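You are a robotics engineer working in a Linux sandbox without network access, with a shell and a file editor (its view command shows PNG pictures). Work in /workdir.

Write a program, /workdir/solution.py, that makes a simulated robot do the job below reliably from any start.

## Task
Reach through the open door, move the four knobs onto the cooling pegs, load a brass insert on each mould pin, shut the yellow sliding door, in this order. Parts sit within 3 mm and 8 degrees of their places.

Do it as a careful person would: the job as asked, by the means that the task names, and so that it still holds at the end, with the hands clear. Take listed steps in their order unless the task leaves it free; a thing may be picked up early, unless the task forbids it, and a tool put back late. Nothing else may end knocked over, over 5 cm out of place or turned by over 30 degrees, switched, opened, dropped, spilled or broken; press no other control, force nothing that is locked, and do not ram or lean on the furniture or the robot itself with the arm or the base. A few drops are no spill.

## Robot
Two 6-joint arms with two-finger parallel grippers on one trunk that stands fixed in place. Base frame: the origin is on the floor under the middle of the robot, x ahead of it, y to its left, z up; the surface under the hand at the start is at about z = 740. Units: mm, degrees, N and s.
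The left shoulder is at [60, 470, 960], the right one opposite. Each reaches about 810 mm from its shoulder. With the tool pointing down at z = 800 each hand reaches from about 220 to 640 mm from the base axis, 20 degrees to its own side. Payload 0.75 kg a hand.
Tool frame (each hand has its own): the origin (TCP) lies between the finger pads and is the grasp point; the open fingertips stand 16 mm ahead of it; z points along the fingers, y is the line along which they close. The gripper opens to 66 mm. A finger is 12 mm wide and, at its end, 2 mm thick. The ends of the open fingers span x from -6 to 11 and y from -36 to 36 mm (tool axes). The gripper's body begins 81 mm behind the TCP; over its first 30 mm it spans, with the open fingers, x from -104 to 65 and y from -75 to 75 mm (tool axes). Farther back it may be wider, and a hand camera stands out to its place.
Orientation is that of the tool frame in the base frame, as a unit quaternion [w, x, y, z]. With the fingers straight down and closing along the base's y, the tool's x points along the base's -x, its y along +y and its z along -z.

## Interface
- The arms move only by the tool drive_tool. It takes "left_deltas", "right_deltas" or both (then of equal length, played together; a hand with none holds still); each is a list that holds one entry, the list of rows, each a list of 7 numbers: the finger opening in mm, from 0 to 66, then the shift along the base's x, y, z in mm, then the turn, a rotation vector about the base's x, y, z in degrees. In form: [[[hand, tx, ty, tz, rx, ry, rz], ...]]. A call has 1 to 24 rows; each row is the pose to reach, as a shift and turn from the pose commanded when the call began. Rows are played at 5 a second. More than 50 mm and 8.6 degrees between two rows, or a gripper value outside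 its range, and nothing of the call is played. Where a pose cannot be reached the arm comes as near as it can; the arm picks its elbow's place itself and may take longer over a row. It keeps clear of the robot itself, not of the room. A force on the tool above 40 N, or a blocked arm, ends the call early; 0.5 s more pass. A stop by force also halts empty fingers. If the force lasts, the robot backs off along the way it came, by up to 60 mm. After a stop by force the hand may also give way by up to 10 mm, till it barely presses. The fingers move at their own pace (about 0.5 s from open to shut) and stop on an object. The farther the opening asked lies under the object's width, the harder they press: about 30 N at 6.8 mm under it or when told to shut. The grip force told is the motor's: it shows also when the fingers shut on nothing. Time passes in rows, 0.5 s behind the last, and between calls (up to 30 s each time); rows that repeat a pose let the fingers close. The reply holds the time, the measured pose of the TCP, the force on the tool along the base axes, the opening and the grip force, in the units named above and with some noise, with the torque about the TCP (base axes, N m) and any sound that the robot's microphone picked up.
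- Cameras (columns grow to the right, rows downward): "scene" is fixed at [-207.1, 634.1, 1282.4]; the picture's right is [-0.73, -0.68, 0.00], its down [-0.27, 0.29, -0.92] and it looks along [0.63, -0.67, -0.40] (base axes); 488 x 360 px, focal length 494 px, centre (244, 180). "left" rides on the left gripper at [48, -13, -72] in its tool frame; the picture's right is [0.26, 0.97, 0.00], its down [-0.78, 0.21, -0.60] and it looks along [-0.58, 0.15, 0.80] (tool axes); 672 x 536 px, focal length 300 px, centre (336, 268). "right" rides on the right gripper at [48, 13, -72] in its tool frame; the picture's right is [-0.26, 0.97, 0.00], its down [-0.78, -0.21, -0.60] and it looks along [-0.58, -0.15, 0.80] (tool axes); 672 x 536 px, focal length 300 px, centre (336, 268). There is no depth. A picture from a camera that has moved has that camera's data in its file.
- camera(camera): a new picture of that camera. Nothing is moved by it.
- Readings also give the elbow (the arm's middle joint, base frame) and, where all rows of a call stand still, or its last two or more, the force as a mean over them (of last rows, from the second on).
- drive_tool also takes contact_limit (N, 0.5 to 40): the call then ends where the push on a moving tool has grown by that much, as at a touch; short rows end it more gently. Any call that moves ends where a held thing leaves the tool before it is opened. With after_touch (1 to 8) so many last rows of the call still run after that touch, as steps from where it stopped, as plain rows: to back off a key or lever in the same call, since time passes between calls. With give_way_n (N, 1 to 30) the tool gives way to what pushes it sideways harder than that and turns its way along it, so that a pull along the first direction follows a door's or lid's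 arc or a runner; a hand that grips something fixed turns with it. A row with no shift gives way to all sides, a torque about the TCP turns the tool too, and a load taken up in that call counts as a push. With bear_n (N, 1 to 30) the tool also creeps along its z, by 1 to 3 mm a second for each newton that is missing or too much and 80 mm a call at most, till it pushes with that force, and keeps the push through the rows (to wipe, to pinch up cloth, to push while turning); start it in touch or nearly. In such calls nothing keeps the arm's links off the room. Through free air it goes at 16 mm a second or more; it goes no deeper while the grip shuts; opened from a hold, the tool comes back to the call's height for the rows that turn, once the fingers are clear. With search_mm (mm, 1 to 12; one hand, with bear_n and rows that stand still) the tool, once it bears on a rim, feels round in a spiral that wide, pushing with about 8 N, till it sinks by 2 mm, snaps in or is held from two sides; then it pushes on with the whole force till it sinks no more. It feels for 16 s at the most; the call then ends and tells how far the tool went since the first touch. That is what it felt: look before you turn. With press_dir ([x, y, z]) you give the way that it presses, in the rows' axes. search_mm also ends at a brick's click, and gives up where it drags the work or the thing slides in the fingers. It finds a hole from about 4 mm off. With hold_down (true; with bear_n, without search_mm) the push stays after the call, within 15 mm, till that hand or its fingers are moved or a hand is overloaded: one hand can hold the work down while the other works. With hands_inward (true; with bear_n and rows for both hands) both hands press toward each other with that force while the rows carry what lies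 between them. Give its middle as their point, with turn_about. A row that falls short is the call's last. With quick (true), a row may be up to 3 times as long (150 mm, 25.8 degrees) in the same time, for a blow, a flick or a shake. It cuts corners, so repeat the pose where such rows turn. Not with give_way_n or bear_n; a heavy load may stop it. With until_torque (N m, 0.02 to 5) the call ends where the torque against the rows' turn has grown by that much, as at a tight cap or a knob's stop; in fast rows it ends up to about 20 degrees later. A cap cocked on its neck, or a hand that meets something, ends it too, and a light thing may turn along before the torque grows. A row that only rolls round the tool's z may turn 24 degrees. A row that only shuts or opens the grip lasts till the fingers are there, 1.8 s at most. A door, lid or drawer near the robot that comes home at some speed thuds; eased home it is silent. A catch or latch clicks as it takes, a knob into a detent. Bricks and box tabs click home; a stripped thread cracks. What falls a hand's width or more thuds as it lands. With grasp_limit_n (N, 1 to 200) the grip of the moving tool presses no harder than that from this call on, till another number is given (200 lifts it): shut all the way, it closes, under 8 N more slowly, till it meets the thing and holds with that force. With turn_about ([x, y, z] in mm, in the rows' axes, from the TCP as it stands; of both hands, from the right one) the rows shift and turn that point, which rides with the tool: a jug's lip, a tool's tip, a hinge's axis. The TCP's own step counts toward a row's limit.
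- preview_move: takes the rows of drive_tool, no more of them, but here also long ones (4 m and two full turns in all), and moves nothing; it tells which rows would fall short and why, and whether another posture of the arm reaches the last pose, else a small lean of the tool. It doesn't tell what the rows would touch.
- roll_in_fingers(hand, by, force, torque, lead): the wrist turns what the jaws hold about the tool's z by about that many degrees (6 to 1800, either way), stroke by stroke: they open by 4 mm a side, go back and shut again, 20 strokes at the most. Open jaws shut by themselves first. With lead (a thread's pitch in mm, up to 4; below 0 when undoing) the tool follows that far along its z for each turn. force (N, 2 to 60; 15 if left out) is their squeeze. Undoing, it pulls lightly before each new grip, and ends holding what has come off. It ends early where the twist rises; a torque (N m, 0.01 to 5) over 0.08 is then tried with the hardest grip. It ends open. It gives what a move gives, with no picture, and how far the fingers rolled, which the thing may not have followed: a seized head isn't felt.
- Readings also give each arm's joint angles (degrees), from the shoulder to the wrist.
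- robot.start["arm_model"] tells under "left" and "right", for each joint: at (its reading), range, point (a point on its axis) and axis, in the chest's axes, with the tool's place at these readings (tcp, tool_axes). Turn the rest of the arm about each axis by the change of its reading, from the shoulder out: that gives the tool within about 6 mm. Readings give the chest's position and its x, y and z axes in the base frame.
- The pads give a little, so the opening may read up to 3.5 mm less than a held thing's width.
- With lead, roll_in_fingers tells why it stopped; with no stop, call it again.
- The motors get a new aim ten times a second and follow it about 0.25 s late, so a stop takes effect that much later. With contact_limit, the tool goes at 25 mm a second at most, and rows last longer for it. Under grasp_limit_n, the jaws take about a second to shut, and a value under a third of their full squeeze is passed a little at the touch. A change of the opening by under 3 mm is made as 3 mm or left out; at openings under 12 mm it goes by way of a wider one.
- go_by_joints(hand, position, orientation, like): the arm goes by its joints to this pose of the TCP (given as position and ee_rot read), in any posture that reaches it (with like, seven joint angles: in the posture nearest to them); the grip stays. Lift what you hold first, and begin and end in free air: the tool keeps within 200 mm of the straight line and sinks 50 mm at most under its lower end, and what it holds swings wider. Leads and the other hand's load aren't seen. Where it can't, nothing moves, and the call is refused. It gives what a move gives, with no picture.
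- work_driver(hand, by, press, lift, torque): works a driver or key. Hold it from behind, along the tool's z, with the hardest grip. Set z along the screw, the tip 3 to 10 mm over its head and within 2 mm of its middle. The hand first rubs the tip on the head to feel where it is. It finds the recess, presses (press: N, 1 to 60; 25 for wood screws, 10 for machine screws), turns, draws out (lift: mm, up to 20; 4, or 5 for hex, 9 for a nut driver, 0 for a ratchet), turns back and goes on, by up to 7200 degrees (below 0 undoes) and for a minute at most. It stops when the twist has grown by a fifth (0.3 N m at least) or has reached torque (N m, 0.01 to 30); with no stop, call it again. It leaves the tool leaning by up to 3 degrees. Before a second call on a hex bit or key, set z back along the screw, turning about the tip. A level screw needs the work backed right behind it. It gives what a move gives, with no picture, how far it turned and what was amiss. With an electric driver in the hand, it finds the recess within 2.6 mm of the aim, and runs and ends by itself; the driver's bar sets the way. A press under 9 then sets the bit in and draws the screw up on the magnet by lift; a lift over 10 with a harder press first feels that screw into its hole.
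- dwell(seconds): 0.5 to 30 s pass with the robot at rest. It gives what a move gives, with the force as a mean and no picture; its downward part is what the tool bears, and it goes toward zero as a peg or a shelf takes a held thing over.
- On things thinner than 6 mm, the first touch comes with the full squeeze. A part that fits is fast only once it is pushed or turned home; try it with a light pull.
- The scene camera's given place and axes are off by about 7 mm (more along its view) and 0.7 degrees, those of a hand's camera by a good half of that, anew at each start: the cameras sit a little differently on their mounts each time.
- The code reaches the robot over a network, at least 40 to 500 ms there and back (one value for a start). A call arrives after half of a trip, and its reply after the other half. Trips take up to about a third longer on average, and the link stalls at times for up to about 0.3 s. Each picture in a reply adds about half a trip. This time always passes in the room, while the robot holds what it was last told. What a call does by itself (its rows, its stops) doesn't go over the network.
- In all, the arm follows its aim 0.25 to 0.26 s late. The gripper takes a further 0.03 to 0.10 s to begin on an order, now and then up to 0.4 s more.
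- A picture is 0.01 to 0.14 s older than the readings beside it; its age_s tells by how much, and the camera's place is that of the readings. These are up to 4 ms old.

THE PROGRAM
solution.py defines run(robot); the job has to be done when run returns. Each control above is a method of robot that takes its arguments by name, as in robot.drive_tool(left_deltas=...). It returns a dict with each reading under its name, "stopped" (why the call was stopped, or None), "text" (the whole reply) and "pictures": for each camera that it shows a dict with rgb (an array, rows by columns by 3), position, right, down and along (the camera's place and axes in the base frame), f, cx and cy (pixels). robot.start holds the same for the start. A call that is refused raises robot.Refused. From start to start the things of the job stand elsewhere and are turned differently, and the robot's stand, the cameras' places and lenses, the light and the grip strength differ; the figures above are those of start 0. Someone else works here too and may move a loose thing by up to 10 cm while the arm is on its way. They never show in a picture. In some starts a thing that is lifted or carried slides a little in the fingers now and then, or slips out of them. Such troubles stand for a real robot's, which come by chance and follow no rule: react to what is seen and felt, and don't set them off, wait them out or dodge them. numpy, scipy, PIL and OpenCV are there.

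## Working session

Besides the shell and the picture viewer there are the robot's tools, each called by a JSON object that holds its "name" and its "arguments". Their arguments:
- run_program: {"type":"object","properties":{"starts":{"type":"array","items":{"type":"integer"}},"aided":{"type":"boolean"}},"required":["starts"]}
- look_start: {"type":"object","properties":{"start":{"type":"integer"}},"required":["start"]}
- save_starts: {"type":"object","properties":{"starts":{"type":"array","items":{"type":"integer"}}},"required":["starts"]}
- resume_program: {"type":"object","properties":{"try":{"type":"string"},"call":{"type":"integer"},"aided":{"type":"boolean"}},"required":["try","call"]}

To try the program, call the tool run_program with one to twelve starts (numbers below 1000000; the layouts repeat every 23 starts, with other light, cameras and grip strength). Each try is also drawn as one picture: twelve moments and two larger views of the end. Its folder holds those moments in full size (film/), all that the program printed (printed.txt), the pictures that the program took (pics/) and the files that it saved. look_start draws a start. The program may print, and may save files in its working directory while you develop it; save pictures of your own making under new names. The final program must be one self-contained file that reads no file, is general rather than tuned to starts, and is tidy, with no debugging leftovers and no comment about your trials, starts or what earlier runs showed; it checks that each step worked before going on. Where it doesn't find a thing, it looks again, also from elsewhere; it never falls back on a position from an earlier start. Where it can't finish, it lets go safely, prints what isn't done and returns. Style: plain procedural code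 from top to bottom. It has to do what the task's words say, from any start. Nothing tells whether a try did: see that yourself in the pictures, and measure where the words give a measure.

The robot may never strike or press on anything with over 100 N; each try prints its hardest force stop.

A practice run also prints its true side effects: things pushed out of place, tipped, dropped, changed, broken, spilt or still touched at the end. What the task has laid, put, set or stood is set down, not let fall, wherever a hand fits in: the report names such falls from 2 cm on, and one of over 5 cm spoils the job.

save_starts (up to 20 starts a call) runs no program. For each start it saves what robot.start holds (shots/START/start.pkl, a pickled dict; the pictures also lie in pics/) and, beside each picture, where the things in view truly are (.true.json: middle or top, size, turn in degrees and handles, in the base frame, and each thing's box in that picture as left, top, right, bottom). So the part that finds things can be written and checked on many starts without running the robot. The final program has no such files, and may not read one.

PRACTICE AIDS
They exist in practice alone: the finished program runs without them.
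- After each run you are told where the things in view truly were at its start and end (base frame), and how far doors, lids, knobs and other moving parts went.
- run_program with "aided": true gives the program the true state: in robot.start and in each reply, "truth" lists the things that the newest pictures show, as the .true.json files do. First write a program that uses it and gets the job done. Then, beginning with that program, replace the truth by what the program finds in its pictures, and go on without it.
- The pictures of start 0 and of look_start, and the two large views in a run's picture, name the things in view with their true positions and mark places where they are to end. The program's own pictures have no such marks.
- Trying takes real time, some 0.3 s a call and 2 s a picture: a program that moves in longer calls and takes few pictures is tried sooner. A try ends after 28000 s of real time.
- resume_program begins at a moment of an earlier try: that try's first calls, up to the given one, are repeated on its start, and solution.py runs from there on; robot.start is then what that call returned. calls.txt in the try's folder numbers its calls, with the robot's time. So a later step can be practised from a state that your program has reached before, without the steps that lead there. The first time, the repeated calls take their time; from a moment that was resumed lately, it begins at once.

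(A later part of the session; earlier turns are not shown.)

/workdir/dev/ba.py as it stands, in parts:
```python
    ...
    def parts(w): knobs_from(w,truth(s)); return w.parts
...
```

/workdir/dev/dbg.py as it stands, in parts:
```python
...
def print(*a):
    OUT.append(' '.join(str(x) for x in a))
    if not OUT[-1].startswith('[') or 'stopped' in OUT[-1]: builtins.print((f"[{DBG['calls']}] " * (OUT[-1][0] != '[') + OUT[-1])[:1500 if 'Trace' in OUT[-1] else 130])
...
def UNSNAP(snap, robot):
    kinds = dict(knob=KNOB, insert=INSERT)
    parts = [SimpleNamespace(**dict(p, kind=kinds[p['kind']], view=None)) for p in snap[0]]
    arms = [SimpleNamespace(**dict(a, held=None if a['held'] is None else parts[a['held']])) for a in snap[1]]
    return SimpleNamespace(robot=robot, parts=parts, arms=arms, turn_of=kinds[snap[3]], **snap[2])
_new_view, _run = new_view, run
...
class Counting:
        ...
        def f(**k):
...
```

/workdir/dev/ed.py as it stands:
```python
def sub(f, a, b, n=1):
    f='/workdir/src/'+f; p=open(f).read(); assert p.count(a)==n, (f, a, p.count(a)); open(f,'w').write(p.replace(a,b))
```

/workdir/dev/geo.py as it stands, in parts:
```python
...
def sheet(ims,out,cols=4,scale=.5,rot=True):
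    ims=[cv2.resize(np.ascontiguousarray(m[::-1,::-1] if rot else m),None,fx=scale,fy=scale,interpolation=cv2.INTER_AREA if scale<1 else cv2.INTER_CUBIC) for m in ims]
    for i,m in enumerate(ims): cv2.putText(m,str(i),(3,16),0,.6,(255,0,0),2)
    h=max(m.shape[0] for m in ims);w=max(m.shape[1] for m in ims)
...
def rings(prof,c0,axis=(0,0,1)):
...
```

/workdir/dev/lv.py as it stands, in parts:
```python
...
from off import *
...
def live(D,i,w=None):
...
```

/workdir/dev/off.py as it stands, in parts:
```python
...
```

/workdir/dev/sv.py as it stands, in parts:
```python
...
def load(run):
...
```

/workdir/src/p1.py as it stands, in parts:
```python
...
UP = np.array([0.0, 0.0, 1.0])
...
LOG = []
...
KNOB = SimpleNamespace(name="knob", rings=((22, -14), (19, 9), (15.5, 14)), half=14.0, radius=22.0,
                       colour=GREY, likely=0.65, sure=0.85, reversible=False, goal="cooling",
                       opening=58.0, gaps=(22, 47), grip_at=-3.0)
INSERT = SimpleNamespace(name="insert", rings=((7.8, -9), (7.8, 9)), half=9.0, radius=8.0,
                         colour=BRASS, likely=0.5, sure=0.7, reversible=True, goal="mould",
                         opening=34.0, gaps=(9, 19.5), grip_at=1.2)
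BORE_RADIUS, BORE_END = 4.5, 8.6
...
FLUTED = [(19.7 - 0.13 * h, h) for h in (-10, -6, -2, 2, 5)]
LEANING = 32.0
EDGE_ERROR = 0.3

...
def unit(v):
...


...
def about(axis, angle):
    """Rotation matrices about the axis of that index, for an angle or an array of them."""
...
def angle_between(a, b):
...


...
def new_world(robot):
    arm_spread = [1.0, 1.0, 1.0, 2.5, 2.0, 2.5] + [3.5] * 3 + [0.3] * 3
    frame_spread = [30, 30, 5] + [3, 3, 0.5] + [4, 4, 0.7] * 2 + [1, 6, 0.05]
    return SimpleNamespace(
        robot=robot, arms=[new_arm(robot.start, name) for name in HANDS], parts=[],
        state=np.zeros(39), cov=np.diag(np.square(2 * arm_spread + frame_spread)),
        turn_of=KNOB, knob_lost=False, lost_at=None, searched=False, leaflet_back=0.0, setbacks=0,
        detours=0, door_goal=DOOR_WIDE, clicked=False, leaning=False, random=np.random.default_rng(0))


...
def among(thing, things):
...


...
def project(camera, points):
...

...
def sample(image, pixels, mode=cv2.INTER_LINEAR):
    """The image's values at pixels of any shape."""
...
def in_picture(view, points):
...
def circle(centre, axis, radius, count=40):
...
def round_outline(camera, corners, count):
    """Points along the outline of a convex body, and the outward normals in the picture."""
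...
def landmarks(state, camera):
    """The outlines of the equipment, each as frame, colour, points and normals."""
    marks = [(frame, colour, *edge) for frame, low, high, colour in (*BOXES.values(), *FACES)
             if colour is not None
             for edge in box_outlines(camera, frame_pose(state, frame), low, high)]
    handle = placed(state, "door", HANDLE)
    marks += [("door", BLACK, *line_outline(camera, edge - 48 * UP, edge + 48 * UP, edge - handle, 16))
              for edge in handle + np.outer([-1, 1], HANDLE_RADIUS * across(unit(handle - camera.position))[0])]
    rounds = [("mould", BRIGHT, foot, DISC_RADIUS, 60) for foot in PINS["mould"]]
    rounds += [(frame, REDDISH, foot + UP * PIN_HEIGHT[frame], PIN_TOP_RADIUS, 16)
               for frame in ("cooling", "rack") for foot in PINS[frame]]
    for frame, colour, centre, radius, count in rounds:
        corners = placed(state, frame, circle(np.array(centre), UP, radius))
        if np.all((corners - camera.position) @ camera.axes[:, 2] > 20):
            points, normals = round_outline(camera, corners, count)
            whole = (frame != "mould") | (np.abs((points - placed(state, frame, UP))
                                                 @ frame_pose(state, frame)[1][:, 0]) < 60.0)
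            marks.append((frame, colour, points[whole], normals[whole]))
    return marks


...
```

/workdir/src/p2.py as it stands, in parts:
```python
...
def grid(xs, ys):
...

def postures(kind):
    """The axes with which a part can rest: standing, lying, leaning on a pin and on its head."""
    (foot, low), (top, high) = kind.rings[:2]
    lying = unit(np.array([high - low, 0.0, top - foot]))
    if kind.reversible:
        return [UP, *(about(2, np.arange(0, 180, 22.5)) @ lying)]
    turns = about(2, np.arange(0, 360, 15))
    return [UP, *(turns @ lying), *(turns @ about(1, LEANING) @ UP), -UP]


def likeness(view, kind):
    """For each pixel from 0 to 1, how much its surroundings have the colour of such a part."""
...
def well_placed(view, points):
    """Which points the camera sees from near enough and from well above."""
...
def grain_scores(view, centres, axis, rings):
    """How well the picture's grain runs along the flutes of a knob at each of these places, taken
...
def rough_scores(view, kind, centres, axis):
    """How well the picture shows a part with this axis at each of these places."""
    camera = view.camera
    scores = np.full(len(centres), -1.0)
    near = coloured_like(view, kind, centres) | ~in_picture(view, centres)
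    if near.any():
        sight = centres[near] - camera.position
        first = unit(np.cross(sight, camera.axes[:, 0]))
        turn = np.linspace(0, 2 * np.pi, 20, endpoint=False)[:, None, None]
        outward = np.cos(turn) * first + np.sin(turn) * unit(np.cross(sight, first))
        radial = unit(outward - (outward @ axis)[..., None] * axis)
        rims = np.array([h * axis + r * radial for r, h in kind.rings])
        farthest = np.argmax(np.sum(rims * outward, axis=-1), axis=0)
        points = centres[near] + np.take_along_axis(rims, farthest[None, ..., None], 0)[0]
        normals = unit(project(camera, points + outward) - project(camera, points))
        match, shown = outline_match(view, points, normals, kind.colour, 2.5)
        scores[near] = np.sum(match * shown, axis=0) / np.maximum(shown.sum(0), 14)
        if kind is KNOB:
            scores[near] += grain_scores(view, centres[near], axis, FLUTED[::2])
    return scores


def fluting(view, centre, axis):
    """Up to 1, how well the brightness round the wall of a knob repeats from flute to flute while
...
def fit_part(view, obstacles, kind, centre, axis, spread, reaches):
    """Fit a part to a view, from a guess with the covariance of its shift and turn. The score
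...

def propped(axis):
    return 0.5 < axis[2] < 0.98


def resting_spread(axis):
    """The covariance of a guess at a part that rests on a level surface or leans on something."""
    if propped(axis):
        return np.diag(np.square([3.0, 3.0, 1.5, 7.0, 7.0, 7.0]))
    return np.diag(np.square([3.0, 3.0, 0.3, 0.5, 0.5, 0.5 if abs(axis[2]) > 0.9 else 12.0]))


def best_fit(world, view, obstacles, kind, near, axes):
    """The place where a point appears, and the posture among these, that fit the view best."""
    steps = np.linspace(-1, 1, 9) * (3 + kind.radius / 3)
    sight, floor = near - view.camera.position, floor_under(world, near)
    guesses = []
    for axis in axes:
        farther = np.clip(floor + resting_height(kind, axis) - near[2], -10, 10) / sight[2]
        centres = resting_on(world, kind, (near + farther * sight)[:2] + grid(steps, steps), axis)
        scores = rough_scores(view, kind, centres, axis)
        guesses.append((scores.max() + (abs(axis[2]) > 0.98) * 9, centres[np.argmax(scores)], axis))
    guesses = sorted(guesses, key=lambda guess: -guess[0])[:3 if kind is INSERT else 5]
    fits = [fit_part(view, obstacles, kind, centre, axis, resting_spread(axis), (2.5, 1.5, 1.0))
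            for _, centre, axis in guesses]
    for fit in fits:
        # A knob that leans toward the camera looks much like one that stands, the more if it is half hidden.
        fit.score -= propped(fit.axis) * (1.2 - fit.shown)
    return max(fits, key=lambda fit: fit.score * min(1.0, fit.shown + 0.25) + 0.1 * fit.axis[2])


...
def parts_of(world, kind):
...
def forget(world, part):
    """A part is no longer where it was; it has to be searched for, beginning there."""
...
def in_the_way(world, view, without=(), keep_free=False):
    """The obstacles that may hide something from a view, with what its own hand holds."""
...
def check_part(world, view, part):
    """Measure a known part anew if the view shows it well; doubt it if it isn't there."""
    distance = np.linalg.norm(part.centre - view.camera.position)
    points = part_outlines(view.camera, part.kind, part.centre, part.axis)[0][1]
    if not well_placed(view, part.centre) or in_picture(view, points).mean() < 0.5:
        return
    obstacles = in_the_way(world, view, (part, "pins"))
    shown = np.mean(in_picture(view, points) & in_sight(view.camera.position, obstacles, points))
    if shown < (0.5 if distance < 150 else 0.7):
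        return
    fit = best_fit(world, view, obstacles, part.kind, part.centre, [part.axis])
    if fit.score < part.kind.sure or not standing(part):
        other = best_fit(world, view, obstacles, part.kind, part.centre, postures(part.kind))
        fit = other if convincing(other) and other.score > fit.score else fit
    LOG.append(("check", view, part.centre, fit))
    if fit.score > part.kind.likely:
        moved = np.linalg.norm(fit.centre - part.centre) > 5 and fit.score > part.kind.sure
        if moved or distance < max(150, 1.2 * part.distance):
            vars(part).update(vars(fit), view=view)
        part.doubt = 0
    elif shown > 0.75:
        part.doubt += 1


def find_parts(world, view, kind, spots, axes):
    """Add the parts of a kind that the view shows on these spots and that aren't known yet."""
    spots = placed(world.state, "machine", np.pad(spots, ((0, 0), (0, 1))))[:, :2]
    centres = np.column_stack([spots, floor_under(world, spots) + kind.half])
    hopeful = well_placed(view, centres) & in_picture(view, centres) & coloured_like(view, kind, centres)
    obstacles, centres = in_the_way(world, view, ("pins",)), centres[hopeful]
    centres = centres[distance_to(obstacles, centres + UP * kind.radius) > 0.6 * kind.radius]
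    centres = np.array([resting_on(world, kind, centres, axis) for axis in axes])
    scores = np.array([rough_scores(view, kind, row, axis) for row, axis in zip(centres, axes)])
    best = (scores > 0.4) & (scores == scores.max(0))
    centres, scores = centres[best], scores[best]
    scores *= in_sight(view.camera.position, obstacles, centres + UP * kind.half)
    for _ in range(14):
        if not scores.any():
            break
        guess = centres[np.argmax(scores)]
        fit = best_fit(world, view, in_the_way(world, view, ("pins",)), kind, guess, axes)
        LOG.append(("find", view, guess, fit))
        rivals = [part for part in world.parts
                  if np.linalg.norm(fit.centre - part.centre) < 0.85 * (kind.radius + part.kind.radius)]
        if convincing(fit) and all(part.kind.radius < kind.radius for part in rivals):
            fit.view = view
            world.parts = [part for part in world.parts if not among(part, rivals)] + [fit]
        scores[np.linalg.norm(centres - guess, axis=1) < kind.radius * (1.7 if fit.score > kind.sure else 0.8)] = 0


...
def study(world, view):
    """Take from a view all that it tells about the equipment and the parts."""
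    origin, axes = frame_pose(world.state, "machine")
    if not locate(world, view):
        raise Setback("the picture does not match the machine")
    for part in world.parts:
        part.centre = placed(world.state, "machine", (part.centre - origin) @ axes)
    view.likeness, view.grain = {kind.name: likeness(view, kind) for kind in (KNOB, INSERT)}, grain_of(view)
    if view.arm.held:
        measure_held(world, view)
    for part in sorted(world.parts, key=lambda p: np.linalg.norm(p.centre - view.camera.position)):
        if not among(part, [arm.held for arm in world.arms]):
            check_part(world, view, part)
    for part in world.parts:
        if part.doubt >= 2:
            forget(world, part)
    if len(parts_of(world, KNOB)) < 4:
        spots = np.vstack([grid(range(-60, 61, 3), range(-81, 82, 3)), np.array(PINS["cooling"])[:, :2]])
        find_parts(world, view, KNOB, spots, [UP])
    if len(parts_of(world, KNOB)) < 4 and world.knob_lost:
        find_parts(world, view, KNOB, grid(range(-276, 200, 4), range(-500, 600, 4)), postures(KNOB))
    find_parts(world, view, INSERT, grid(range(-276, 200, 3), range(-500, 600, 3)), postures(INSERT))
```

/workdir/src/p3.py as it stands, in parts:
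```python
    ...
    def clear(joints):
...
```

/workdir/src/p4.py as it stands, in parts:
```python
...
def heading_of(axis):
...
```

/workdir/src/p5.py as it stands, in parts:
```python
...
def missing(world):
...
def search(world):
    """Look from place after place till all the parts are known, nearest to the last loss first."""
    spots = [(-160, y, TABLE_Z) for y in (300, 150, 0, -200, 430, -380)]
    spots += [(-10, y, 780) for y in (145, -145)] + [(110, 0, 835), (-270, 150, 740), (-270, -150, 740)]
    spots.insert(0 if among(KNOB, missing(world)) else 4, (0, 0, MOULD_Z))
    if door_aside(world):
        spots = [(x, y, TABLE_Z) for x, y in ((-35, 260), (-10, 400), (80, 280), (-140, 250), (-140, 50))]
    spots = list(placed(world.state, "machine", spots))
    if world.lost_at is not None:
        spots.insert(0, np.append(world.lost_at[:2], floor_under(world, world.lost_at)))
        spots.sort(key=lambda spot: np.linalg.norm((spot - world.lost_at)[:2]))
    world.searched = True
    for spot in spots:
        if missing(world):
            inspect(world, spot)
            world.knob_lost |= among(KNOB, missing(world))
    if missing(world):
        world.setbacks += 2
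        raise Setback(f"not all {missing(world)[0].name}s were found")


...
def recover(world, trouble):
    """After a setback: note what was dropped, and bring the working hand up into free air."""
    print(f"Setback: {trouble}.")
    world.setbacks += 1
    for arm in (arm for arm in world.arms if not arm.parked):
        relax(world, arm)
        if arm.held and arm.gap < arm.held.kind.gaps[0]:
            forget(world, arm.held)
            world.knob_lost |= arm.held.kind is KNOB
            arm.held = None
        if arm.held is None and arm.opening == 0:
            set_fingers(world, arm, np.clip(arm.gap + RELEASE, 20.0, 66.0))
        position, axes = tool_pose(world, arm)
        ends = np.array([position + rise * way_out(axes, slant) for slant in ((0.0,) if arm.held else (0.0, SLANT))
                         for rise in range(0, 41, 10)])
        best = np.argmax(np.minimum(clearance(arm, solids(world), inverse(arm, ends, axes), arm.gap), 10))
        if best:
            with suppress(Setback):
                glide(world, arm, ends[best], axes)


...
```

View /workdir/pics/sv_a.png

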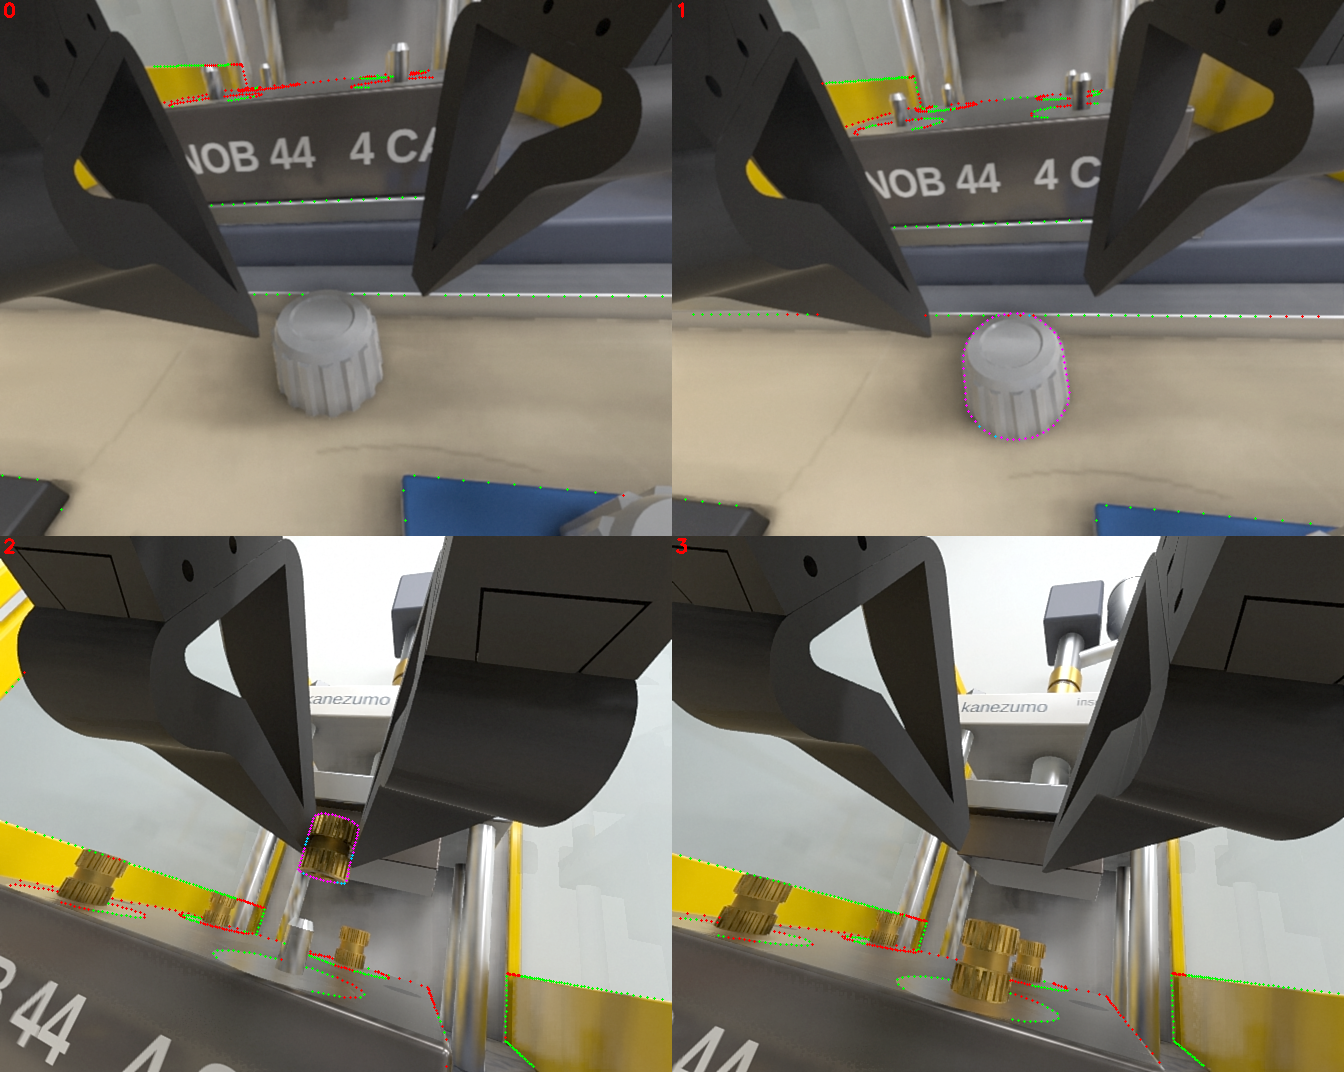

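View /workdir/pics/sv.png

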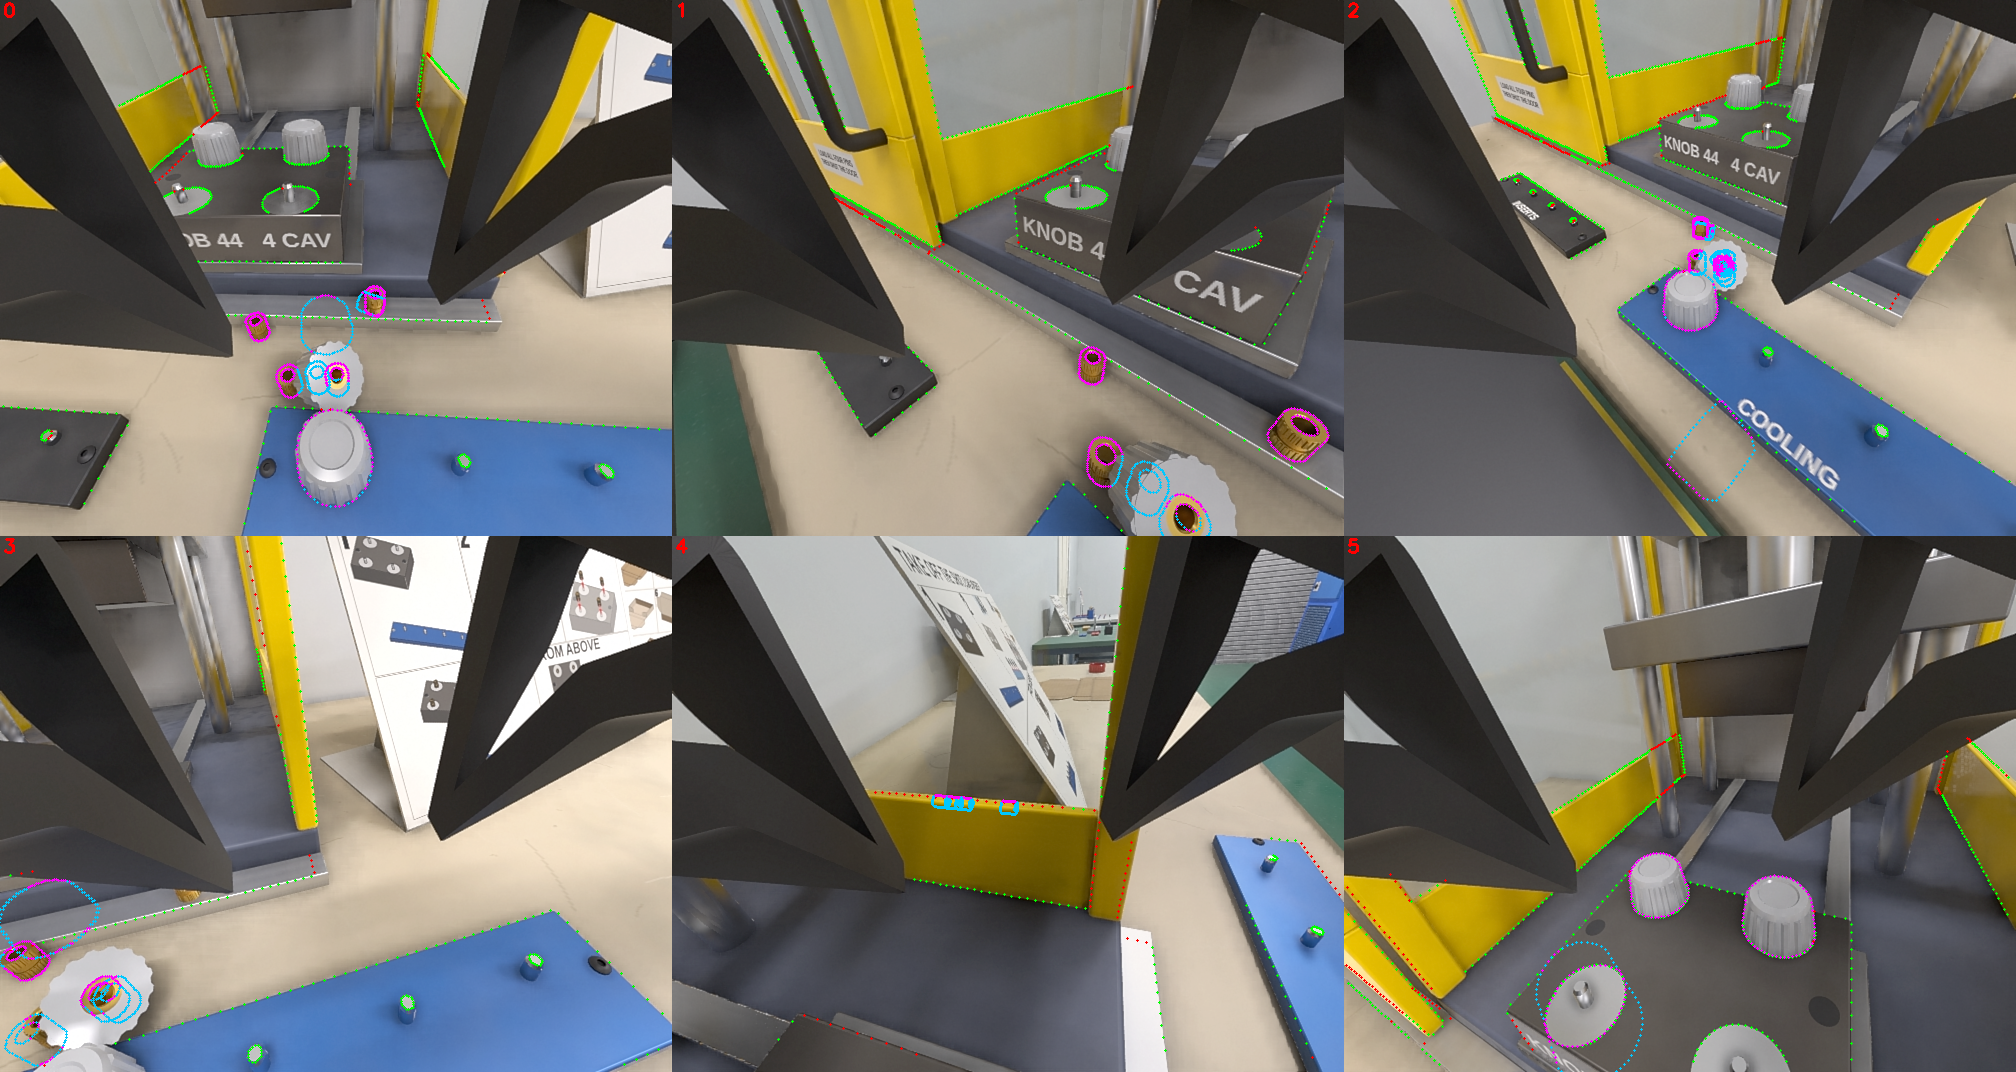

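```bash
cd /workdir/dev; grep -n "knob_lost\|postures(\|LEANING" ../src/*.py | cut -c1-170; python3 - <<'E'
from ed import sub
sub('p1.py','''            points, normals = round_outline(camera, corners, count)
''','''            steepness = abs(unit(camera.position - corners.mean(0))[2])
            points, normals = round_outline(camera, corners, int(count * np.clip(3 * steepness, 0.25, 1)))
''')
sub('p1.py','LEANING = 32.0\n','')
sub('p1.py','''gaps=(22, 47), grip_at=-3.0)''','''gaps=(22, 47), grip_at=-3.0, odd_tilts=(32, 64, 130, 155))''')
sub('p1.py','''gaps=(9, 19.5), grip_at=1.2)''','''gaps=(9, 19.5), grip_at=1.2, odd_tilts=(45,))''')
sub('p1.py','knob_lost=False','lost=set()')
sub('p2.py','''def postures(kind):
    """The axes with which a part can rest: standing, lying, leaning on a pin and on its head."""
    (foot, low), (top, high) = kind.rings[:2]
    lying = unit(np.array([high - low, 0.0, top - foot]))
    if kind.reversible:
        return [UP, *(about(2, np.arange(0, 180, 22.5)) @ lying)]
    turns = about(2, np.arange(0, 360, 15))
    return [UP, *(turns @ lying), *(turns @ about(1, LEANING) @ UP), -UP]
''','''def postures(kind, odd=False):
    """The axes with which a part can rest: standing, lying, on its head and, if odd ones are asked
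    for, propped against something."""
    (foot, low), (top, high) = kind.rings[:2]
    turns = about(2, np.arange(0, 360, 15))
    on_side = turns @ unit(np.array([high - low, 0.0, top - foot]))
    axes = [UP, *on_side[:12]] if kind.reversible else [UP, *on_side, -UP]
    return axes + [axis for tilt in kind.odd_tilts if odd for axis in turns @ about(1, tilt) @ UP]
''')
sub('p2.py','0.5 < axis[2] < 0.98','0.25 < abs(axis[2]) < 0.98')
sub('p2.py','[:3 if kind is INSERT else 5]','[:3 + len(axes) // 20]')
sub('p2.py','''        other = best_fit(world, view, obstacles, part.kind, part.centre, postures(part.kind))
''','''        other = best_fit(world, view, obstacles, part.kind, part.centre,
                         postures(part.kind, part.kind.name in world.lost))
''')
sub('p2.py','''            world.parts = [part for part in world.parts if not among(part, rivals)] + [fit]
''','''            world.parts.append(fit)
            for part in rivals:
                forget(world, part)
''')
sub('p2.py','''< 4 and world.knob_lost:
        find_parts(world, view, KNOB, grid(range(-276, 200, 4), range(-500, 600, 4)), postures(KNOB))
    find_parts(world, view, INSERT, grid(range(-276, 200, 3), range(-500, 600, 3)), postures(INSERT))''','''< 4 and KNOB.name in world.lost:
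        find_parts(world, view, KNOB, grid(range(-276, 200, 5), range(-500, 600, 5)), postures(KNOB, True))
    find_parts(world, view, INSERT, grid(range(-276, 200, 3), range(-500, 600, 3)),
               postures(INSERT, len(parts_of(world, INSERT)) < 4 and INSERT.name in world.lost))''')
sub('p5.py','''            world.knob_lost |= among(KNOB, missing(world))
    if missing(world):
''','''            world.lost |= {KNOB.name} if among(KNOB, missing(world)) else set()
    if missing(world):
        world.lost.add(missing(world)[0].name)
''')
sub('p5.py','world.knob_lost |= arm.held.kind is KNOB','world.lost.add(arm.held.kind.name)')
E
sed -i 's/return SimpleNamespace(robot=robot, parts=parts, arms=arms, turn_of=kinds\[snap\[3\]\], \*\*snap\[2\])/rest = dict(snap[2]); rest.setdefault("lost", {"knob"} if rest.pop("knob_lost", 0) else set())\n    return SimpleNamespace(robot=robot, parts=parts, arms=arms, turn_of=kinds[snap[3]], **rest)/' dbg.py
cat > t68.py <<'E'
from lv import *
import time
D=load(sys.argv[1]); tr0=np.array(eval(sys.argv[2]),float)
door=[t for v in D['views'] for t in (v['truth'] or []) if 'door' in t['name']]; off=np.array(door[0]['centre'][:2])+[81,-383.4]
for i in range(int(sys.argv[3]),int(sys.argv[4])):
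    w,view,v=live(D,i)
    tr=tr0+np.append(w.state[24:26]-off,0)
    w.parts=[p for p in w.parts if np.linalg.norm(p.centre-tr)>25 or p.kind is INSERT]
    old=list(w.parts); t0=time.time(); LOG.clear()
    find_parts(w, view, KNOB, grid(range(-276, 200, 5), range(-500, 600, 5)), postures(KNOB,True))
    vis=well_placed(view,tr) and in_picture(view,tr[None])[0]
    fs=sorted([l[3] for l in LOG if l[0]=='find'],key=lambda f:-f.score)
    wrong=[f for f in fs if np.linalg.norm(f.centre-tr)>30 and f.shown>0.7 and all(np.linalg.norm(f.centre-p.centre)>37 for p in old)]
    right=[f for f in fs if np.linalg.norm(f.centre-tr)<30]
    print(i,'vis' if vis else '   ','%.1fs'%(time.time()-t0),'false %.2f'%(wrong[0].score if wrong else 0),[('FOUND' if among(p,w.parts) else '','%.2f %.2f'%(p.score,p.shown),(p.centre-tr).round(1).tolist(),round(angle_between(p.axis,UP)),round(heading_of(p.axis))) for p in right[:1]],flush=True)
E
(python3 t68.py 25:32 "[328,-86,761]" 14 45 > /tmp/a.txt 2>&1 & python3 t68.py 23:4 "[380,-248,760]" 52 86 > /tmp/b.txt 2>&1; wait); cat /tmp/a.txt /tmp/b.txt
```

```text
../src/p1.py:107:LEANING = 32.0
../src/p1.py:285:        turn_of=KNOB, knob_lost=False, lost_at=None, searched=False, leaflet_back=0.0, setbacks=0,
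../src/p2.py:15:def postures(kind):
../src/p2.py:22:    return [UP, *(turns @ lying), *(turns @ about(1, LEANING) @ UP), -UP]
../src/p2.py:229:        other = best_fit(world, view, obstacles, part.kind, part.centre, postures(part.kind))
../src/p2.py:333:    if len(parts_of(world, KNOB)) < 4 and world.knob_lost:
../src/p2.py:334:        find_parts(world, view, KNOB, grid(range(-276, 200, 4), range(-500, 600, 4)), postures(KNOB))
../src/p2.py:335:    find_parts(world, view, INSERT, grid(range(-276, 200, 3), range(-500, 600, 3)), postures(INSERT))
../src/p5.py:91:            world.knob_lost |= among(KNOB, missing(world))
../src/p5.py:239:    for tilt, targets in ((0.0, pins + spots), (angle_between(postures(kind)[1], UP), spots), (180.0, spots)):
../src/p5.py:326:    part.axis = min(postures(part.kind), key=lambda axis: angle_between(axis, part.axis))
../src/p5.py:339:            world.knob_lost |= arm.held.kind is KNOB
14 vis 6.0s false 0.18 [('', '0.38 0.95', [4.8, -4.7, -1.0], 97, -18)]
15 vis 4.3s false 0.38 []
16 vis 5.1s false 0.37 []
17 vis 6.3s false 0.28 [('', '0.03 0.93', [18.5, 10.6, 5.0], 64, 106)]
18     6.3s false 0.41 []
19     6.9s false 0.35 []
20 vis 6.0s false 0.34 [('', '0.72 0.77', [-0.5, 5.2, -0.4], 128, 71)]
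21 vis 6.3s false 0.49 [('FOUND', '0.91 0.85', [-0.6, 15.3, -1.0], 97, 88)]
22     7.0s false 0.48 []
23     6.7s false 0.39 []
24     4.3s false 0.42 []
25     5.7s false 0.29 []
26     5.6s false 0.37 []
27 vis 4.9s false 0.17 [('FOUND', '1.33 0.97', [0.2, -1.0, -0.1], 134, 66)]
28 vis 5.4s false 0.27 [('FOUND', '1.11 0.90', [0.4, -1.5, 0.4], 135, 63)]
29 vis 5.1s false 0.79 [('', '0.70 0.87', [-3.6, 12.8, -7.0], 0, -137)]
30     6.0s false 0.45 []
31 vis 5.6s false 0.29 []
32     6.1s false 0.28 []
33     5.8s false 0.20 []
34     5.7s false 0.48 []
35     5.1s false 0.16 []
36     4.4s false 0.38 []
37     6.5s false 0.57 []
38     5.5s false 0.22 []
39     5.6s false 0.33 []
40 vis 4.4s false 0.57 [('FOUND', '1.18 0.92', [1.0, -1.3, 0.1], 134, 62)]
41 vis 5.3s false 0.43 [('FOUND', '1.04 1.00', [1.3, -1.9, -0.1], 137, 60)]
42 vis 5.3s false 0.57 [('', '0.67 0.92', [-1.0, 2.0, -1.0], 97, 154)]
43 vis 5.0s false 0.46 []
44     5.7s false 0.40 []
52 vis 3.6s false 0.40 [('FOUND', '0.97 0.75', [0.8, -2.5, 0.0], 97, 141)]
53     4.6s false 0.33 []
54 vis 3.4s false 0.57 [('FOUND', '1.48 1.00', [1.6, -1.4, 0.0], 97, 138)]
55     5.4s false 0.51 []
56 vis 3.6s false 0.55 [('FOUND', '1.55 1.00', [2.3, -2.9, 0.0], 97, 140)]
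57     4.2s false 0.64 []
58     6.1s false 0.41 []
59     4.2s false 0.27 []
60     5.7s false 0.20 []
61     2.5s false 0.17 []
62     4.9s false 0.49 []
63     4.1s false 0.54 []
64     6.4s false 0.62 []
65     4.0s false 0.17 []
66     3.7s false 0.43 []
67 vis 4.3s false 0.33 [('FOUND', '1.43 1.00', [2.3, -2.2, 0.0], 97, 137)]
68 vis 3.4s false 0.56 [('FOUND', '1.30 1.00', [1.2, -0.6, 0.1], 97, 138)]
69 vis 5.3s false 0.42 [('FOUND', '1.10 1.00', [1.4, -1.9, -0.0], 97, 138)]
70 vis 4.4s false 0.45 [('FOUND', '1.49 1.00', [1.2, -3.3, 0.0], 97, 140)]
71     4.6s false 0.54 []
72 vis 3.9s false 0.33 [('FOUND', '1.00 0.85', [3.1, -2.4, -0.0], 97, 138)]
73 vis 5.2s false 0.38 [('', '0.71 0.52', [-0.5, -1.9, -0.0], 97, -58)]
74     4.7s false 0.42 []
75     6.2s false 0.43 []
76     5.3s false 0.61 []
77     5.2s false 0.34 []
78     3.9s false 0.44 []
79     4.6s false 0.39 []
80     3.9s false 0.50 []
81     4.2s false 0.21 []
82     4.0s false 0.22 []
83     2.7s false 0.13 []
84 vis 3.3s false 0.61 [('FOUND', '1.57 1.00', [2.1, -2.2, 0.0], 97, 140)]
85     4.6s false 0.56 []
```

```bash
cd /workdir/dev; cat > t69.py <<'E'
from lv import *
D=load('25:32'); tr0=np.array([328,-86,761.])
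door=[t for v in D['views'] for t in (v['truth'] or []) if 'door' in t['name']]; off=np.array(door[0]['centre'][:2])+[81,-383.4]
ims=[]
for i in (14,16,17,20,21,29,31,42,43,27):
    w,view,v=live(D,i)
    tr=tr0+np.append(w.state[24:26]-off,0)+[.5,-1.4,0]
    w.parts=[p for p in w.parts if np.linalg.norm((p.centre-tr)[:2])>20]
    ax=about(2,63)@about(1,135)@UP; ob=in_the_way(w,view,('pins',))
    f=fit_part(view,ob,KNOB,tr,ax,resting_spread(ax),(2.5,1.5,1.0))
    g=best_fit(w,view,ob,KNOB,tr,postures(KNOB,True))
    print(i,'true %.2f %.2f fl %.2f'%(f.score,f.shown,fluting(view,f.centre,f.axis)),'rough %.2f'%rough_scores(view,KNOB,f.centre[None],f.axis)[0],f.centre-tr,'best %.2f'%g.score,g.centre-tr,round(angle_between(g.axis,UP)),round(heading_of(g.axis)))
    px=project(view.camera,tr); r=45*view.f/((tr-view.camera.position)@view.camera.axes[:,2])
    raw=cv2.imdecode(v['jpg'],1); s=190/r
    M=np.array([[s,0,190-s*px[0]],[0,s,190-s*px[1]]]); im=cv2.warpAffine(raw,M,(380,380),flags=cv2.INTER_CUBIC)
    for q in f.debug[0]: cv2.circle(im,tuple(np.round((q-.5-px)*s+190).astype(int)),2,(255,0,255),-1)
    ims.append(im)
sheet(ims,'sv.png',cols=5,scale=1)
E
python3 t69.py
```

```text
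14 true 1.61 0.90 fl 0.39 rough 1.05 [ 0.2  0.8 -0.2] best 0.97 [-0.   0.8  0.2] 133 85
16 true 1.44 0.80 fl 0.16 rough 0.83 [-0.2  1.1 -0.2] best 0.97 [ 1.8  2.4 -0.6] 130 62
17 true 0.82 0.85 fl -0.22 rough 0.80 [0.2 0.3 0.3] best 0.78 [-0.5  1.9 -0.1] 134 72
20 true 1.25 0.85 fl 0.50 rough 1.41 [ 0.3  1.2 -0.3] best 0.86 [-1.2  4.2  0.8] 133 64
21 true 1.23 1.00 fl 0.54 rough 1.00 [ 0.1  0.8 -0.1] best 0.45 [ 4.5 -3.2 -7. ] 0 39
29 true 1.42 1.00 fl 0.19 rough 1.13 [-0.1  1.2 -0.1] best 1.28 [-5.7 -0.5 -1.8] 151 125
31 true 1.63 0.77 fl 0.36 rough 1.04 [-0.1  0.6 -0.3] best 1.29 [-0.3  0.9 -0.3] 135 68
42 true 1.12 0.72 fl 0.00 rough 0.74 [0.2 0.6 0. ] best 0.65 [ 3.  -1.6 -1. ] 97 -94
43 true 1.48 0.77 fl 0.16 rough 0.85 [ 0.1  0.7 -0.2] best 0.63 [15.8  4.5 -7. ] 0 -94
27 true 1.53 0.97 fl 0.35 rough 1.21 [-0.3  0.3  0. ] best 1.37 [-0.2  0.4 -0.2] 133 66
```

View /workdir/pics/sv.png

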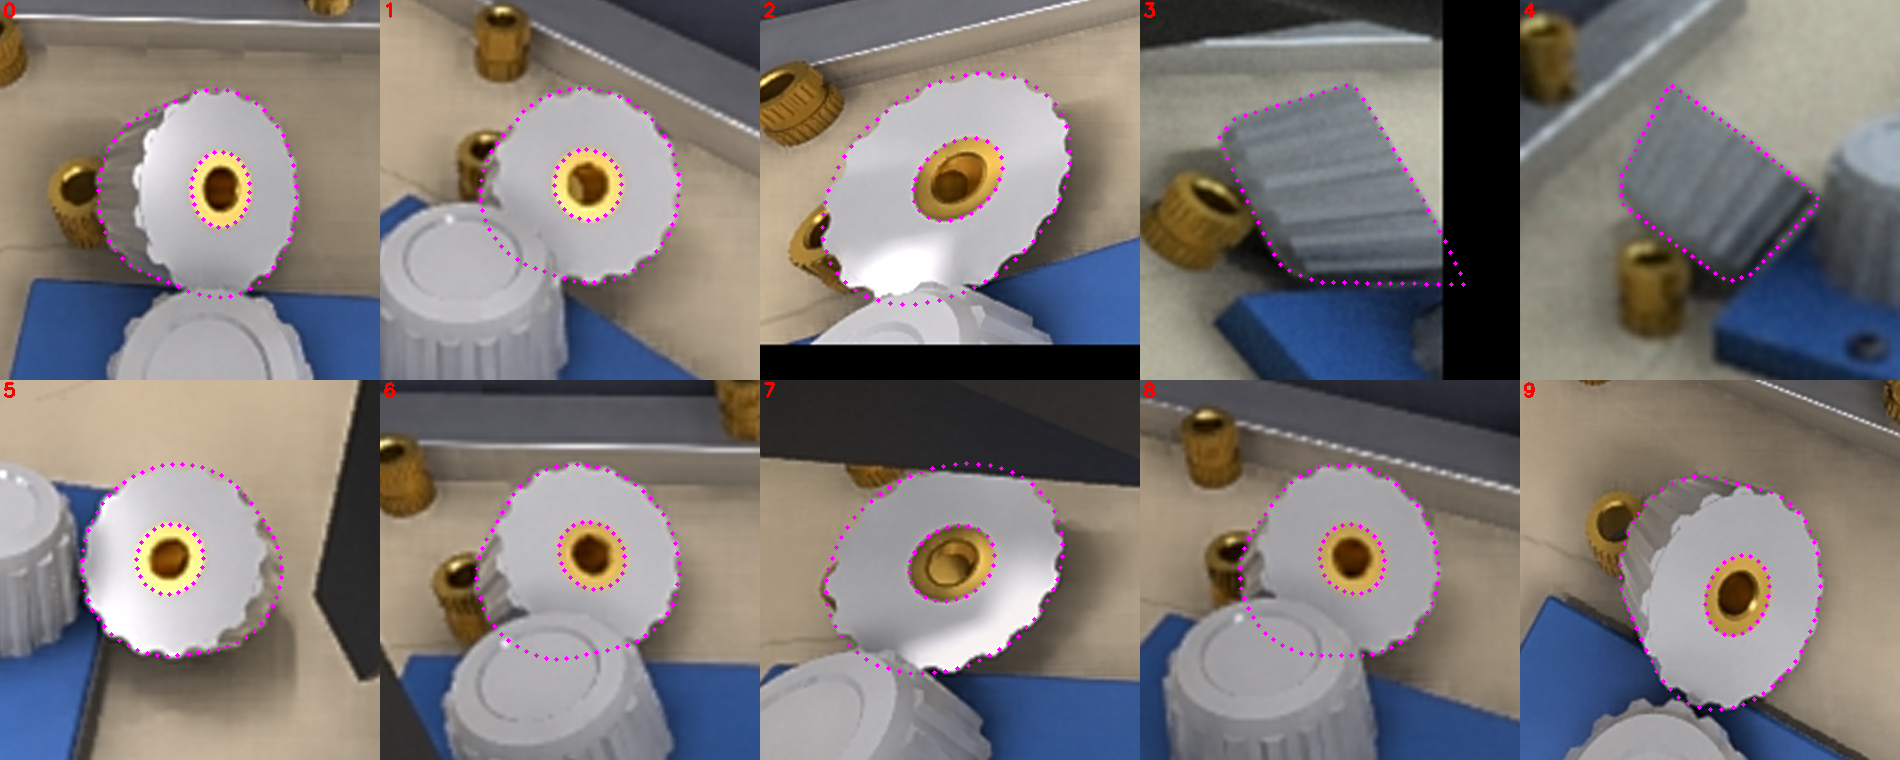

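```bash
cd /workdir/dev; python3 - <<'E'
from ed import sub
sub('p1.py','odd_tilts=(32, 64, 130, 155)','odd_tilts=(32, 64, 135, 158)')
sub('p2.py','''    for, propped against something."""''','''    for, on its chamfer or propped against something."""''')
sub('p2.py','''def propped(axis):
    return 0.25 < abs(axis[2]) < 0.98


''','')
sub('p2.py','    if propped(axis):\n','    if 0.25 < abs(axis[2]) < 0.98:\n')
sub('p2.py','''        # A knob that leans toward the camera looks much like one that stands, the more if it is half hidden.
        fit.score -= propped(fit.axis) * (1.2 - fit.shown)
''','''        # A part that leans toward the camera looks much like one that stands, the more if it is half hidden.
        fit.score -= (0.25 < fit.axis[2] < 0.98) * (1.2 - fit.shown)
''')
sub('p2.py','''            scores[near] += grain_scores(view, centres[near], axis, FLUTED[::2])
''','''            brass = project(camera, centres[near] + circle(-kind.half * axis, axis, 6.2, 6)[:, None])
            scores[near] += (grain_scores(view, centres[near], axis, FLUTED[::2])
                             + sample(view.likeness[INSERT.name], brass).mean(0) * (unit(sight) @ axis > 0.25))
''')
E
python3 t69.py; (python3 t68.py 25:32 "[328,-86,761]" 14 45 > /tmp/a.txt 2>&1 & python3 t68.py 23:4 "[380,-248,760]" 52 86 > /tmp/b.txt 2>&1; wait); cat /tmp/a.txt /tmp/b.txt | awk '$2=="vis" || $4>0.7'
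```

```text
14 true 1.61 0.90 fl 0.39 rough 1.89 [ 0.2  0.8 -0.2] best 1.63 [ 0.1  0.9 -0.4] 135 66
16 true 1.44 0.80 fl 0.16 rough 1.52 [-0.2  1.1 -0.2] best 1.43 [ 0.   1.2 -0.3] 135 65
17 true 0.82 0.85 fl -0.22 rough 1.76 [0.2 0.3 0.3] best 1.17 [-0.7  1.7 -0.2] 135 72
20 true 1.25 0.85 fl 0.50 rough 1.41 [ 0.3  1.2 -0.3] best 1.26 [-0.1  2.   0.1] 134 63
21 true 1.23 1.00 fl 0.54 rough 1.00 [ 0.1  0.8 -0.1] best 0.45 [ 4.5 -3.2 -7. ] 0 39
29 true 1.42 1.00 fl 0.19 rough 1.53 [-0.1  1.2 -0.1] best 1.50 [-4.8 -0.1 -2.3] 153 115
31 true 1.63 0.77 fl 0.36 rough 1.75 [-0.1  0.6 -0.3] best 1.71 [-0.5  0.7 -0.3] 137 68
42 true 1.12 0.72 fl 0.00 rough 1.62 [0.2 0.6 0. ] best 1.51 [-1.6 -2.8 -2.2] 154 62
43 true 1.48 0.77 fl 0.16 rough 1.51 [ 0.1  0.7 -0.2] best 1.48 [ 0.3  0.7 -0.3] 135 65
27 true 1.53 0.97 fl 0.35 rough 2.16 [-0.3  0.3  0. ] best 1.57 [-0.3  0.3 -0.2] 134 66
14 vis 6.1s false 0.35 [('FOUND', '1.63 0.90', [0.5, -0.5, -0.2], 135, 66)]
15 vis 4.7s false 0.36 [('FOUND', '1.28 0.60', [0.3, -0.2, 0.7], 133, 65)]
16 vis 5.4s false 0.37 [('FOUND', '1.44 0.82', [1.0, -0.0, -0.6], 135, 63)]
17 vis 6.1s false 0.43 [('FOUND', '1.17 0.85', [-0.6, -0.2, 0.3], 136, 72)]
20 vis 5.3s false 0.36 [('FOUND', '1.26 0.85', [0.6, 0.1, -0.1], 134, 62)]
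21 vis 6.1s false 0.69 [('', '0.75 1.00', [0.4, 21.8, -1.0], 97, -73)]
22     6.4s false 0.75 []
27 vis 5.2s false 0.00 [('FOUND', '1.56 0.97', [0.2, -1.1, -0.1], 134, 66)]
28 vis 5.4s false 0.27 [('FOUND', '1.41 0.90', [0.3, -1.6, 0.4], 135, 63)]
29 vis 5.3s false 0.81 [('FOUND', '1.56 1.00', [0.8, -0.3, -0.4], 136, 56)]
31 vis 5.9s false 0.29 [('FOUND', '1.72 0.77', [-0.5, -0.8, -0.1], 137, 69)]
37     6.9s false 0.77 []
40 vis 4.6s false 0.57 [('FOUND', '1.44 0.92', [1.2, -1.5, -0.2], 134, 62)]
41 vis 5.5s false 0.36 [('FOUND', '1.28 1.00', [1.3, -2.0, -0.1], 137, 60)]
42 vis 5.3s false 0.75 [('FOUND', '1.40 0.75', [-2.1, -3.7, -2.2], 153, 74)]
43 vis 5.2s false 0.33 [('FOUND', '1.46 0.77', [0.2, -0.5, -0.4], 136, 69)]
52 vis 3.6s false 0.40 [('FOUND', '0.97 0.75', [0.8, -2.5, 0.0], 97, 141)]
54 vis 3.6s false 0.58 [('FOUND', '1.52 1.00', [1.8, -2.2, 0.0], 97, 141)]
56 vis 3.7s false 0.55 [('FOUND', '1.55 1.00', [2.3, -2.9, 0.0], 97, 140)]
67 vis 4.6s false 0.33 [('FOUND', '1.43 1.00', [2.3, -2.2, 0.0], 97, 137)]
68 vis 3.5s false 0.77 [('FOUND', '1.43 1.00', [1.8, -2.2, -0.0], 97, 142)]
69 vis 5.5s false 0.45 [('FOUND', '1.10 1.00', [1.4, -1.9, -0.0], 97, 138)]
70 vis 4.5s false 0.48 [('FOUND', '1.49 1.00', [1.2, -3.3, 0.0], 97, 140)]
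72 vis 4.0s false 0.33 [('FOUND', '1.00 0.85', [3.1, -2.4, -0.0], 97, 138)]
73 vis 5.2s false 0.41 [('', '0.71 0.52', [-0.5, -1.9, -0.0], 97, -58)]
84 vis 3.4s false 0.60 [('FOUND', '1.57 1.00', [2.1, -2.2, 0.0], 97, 140)]
```

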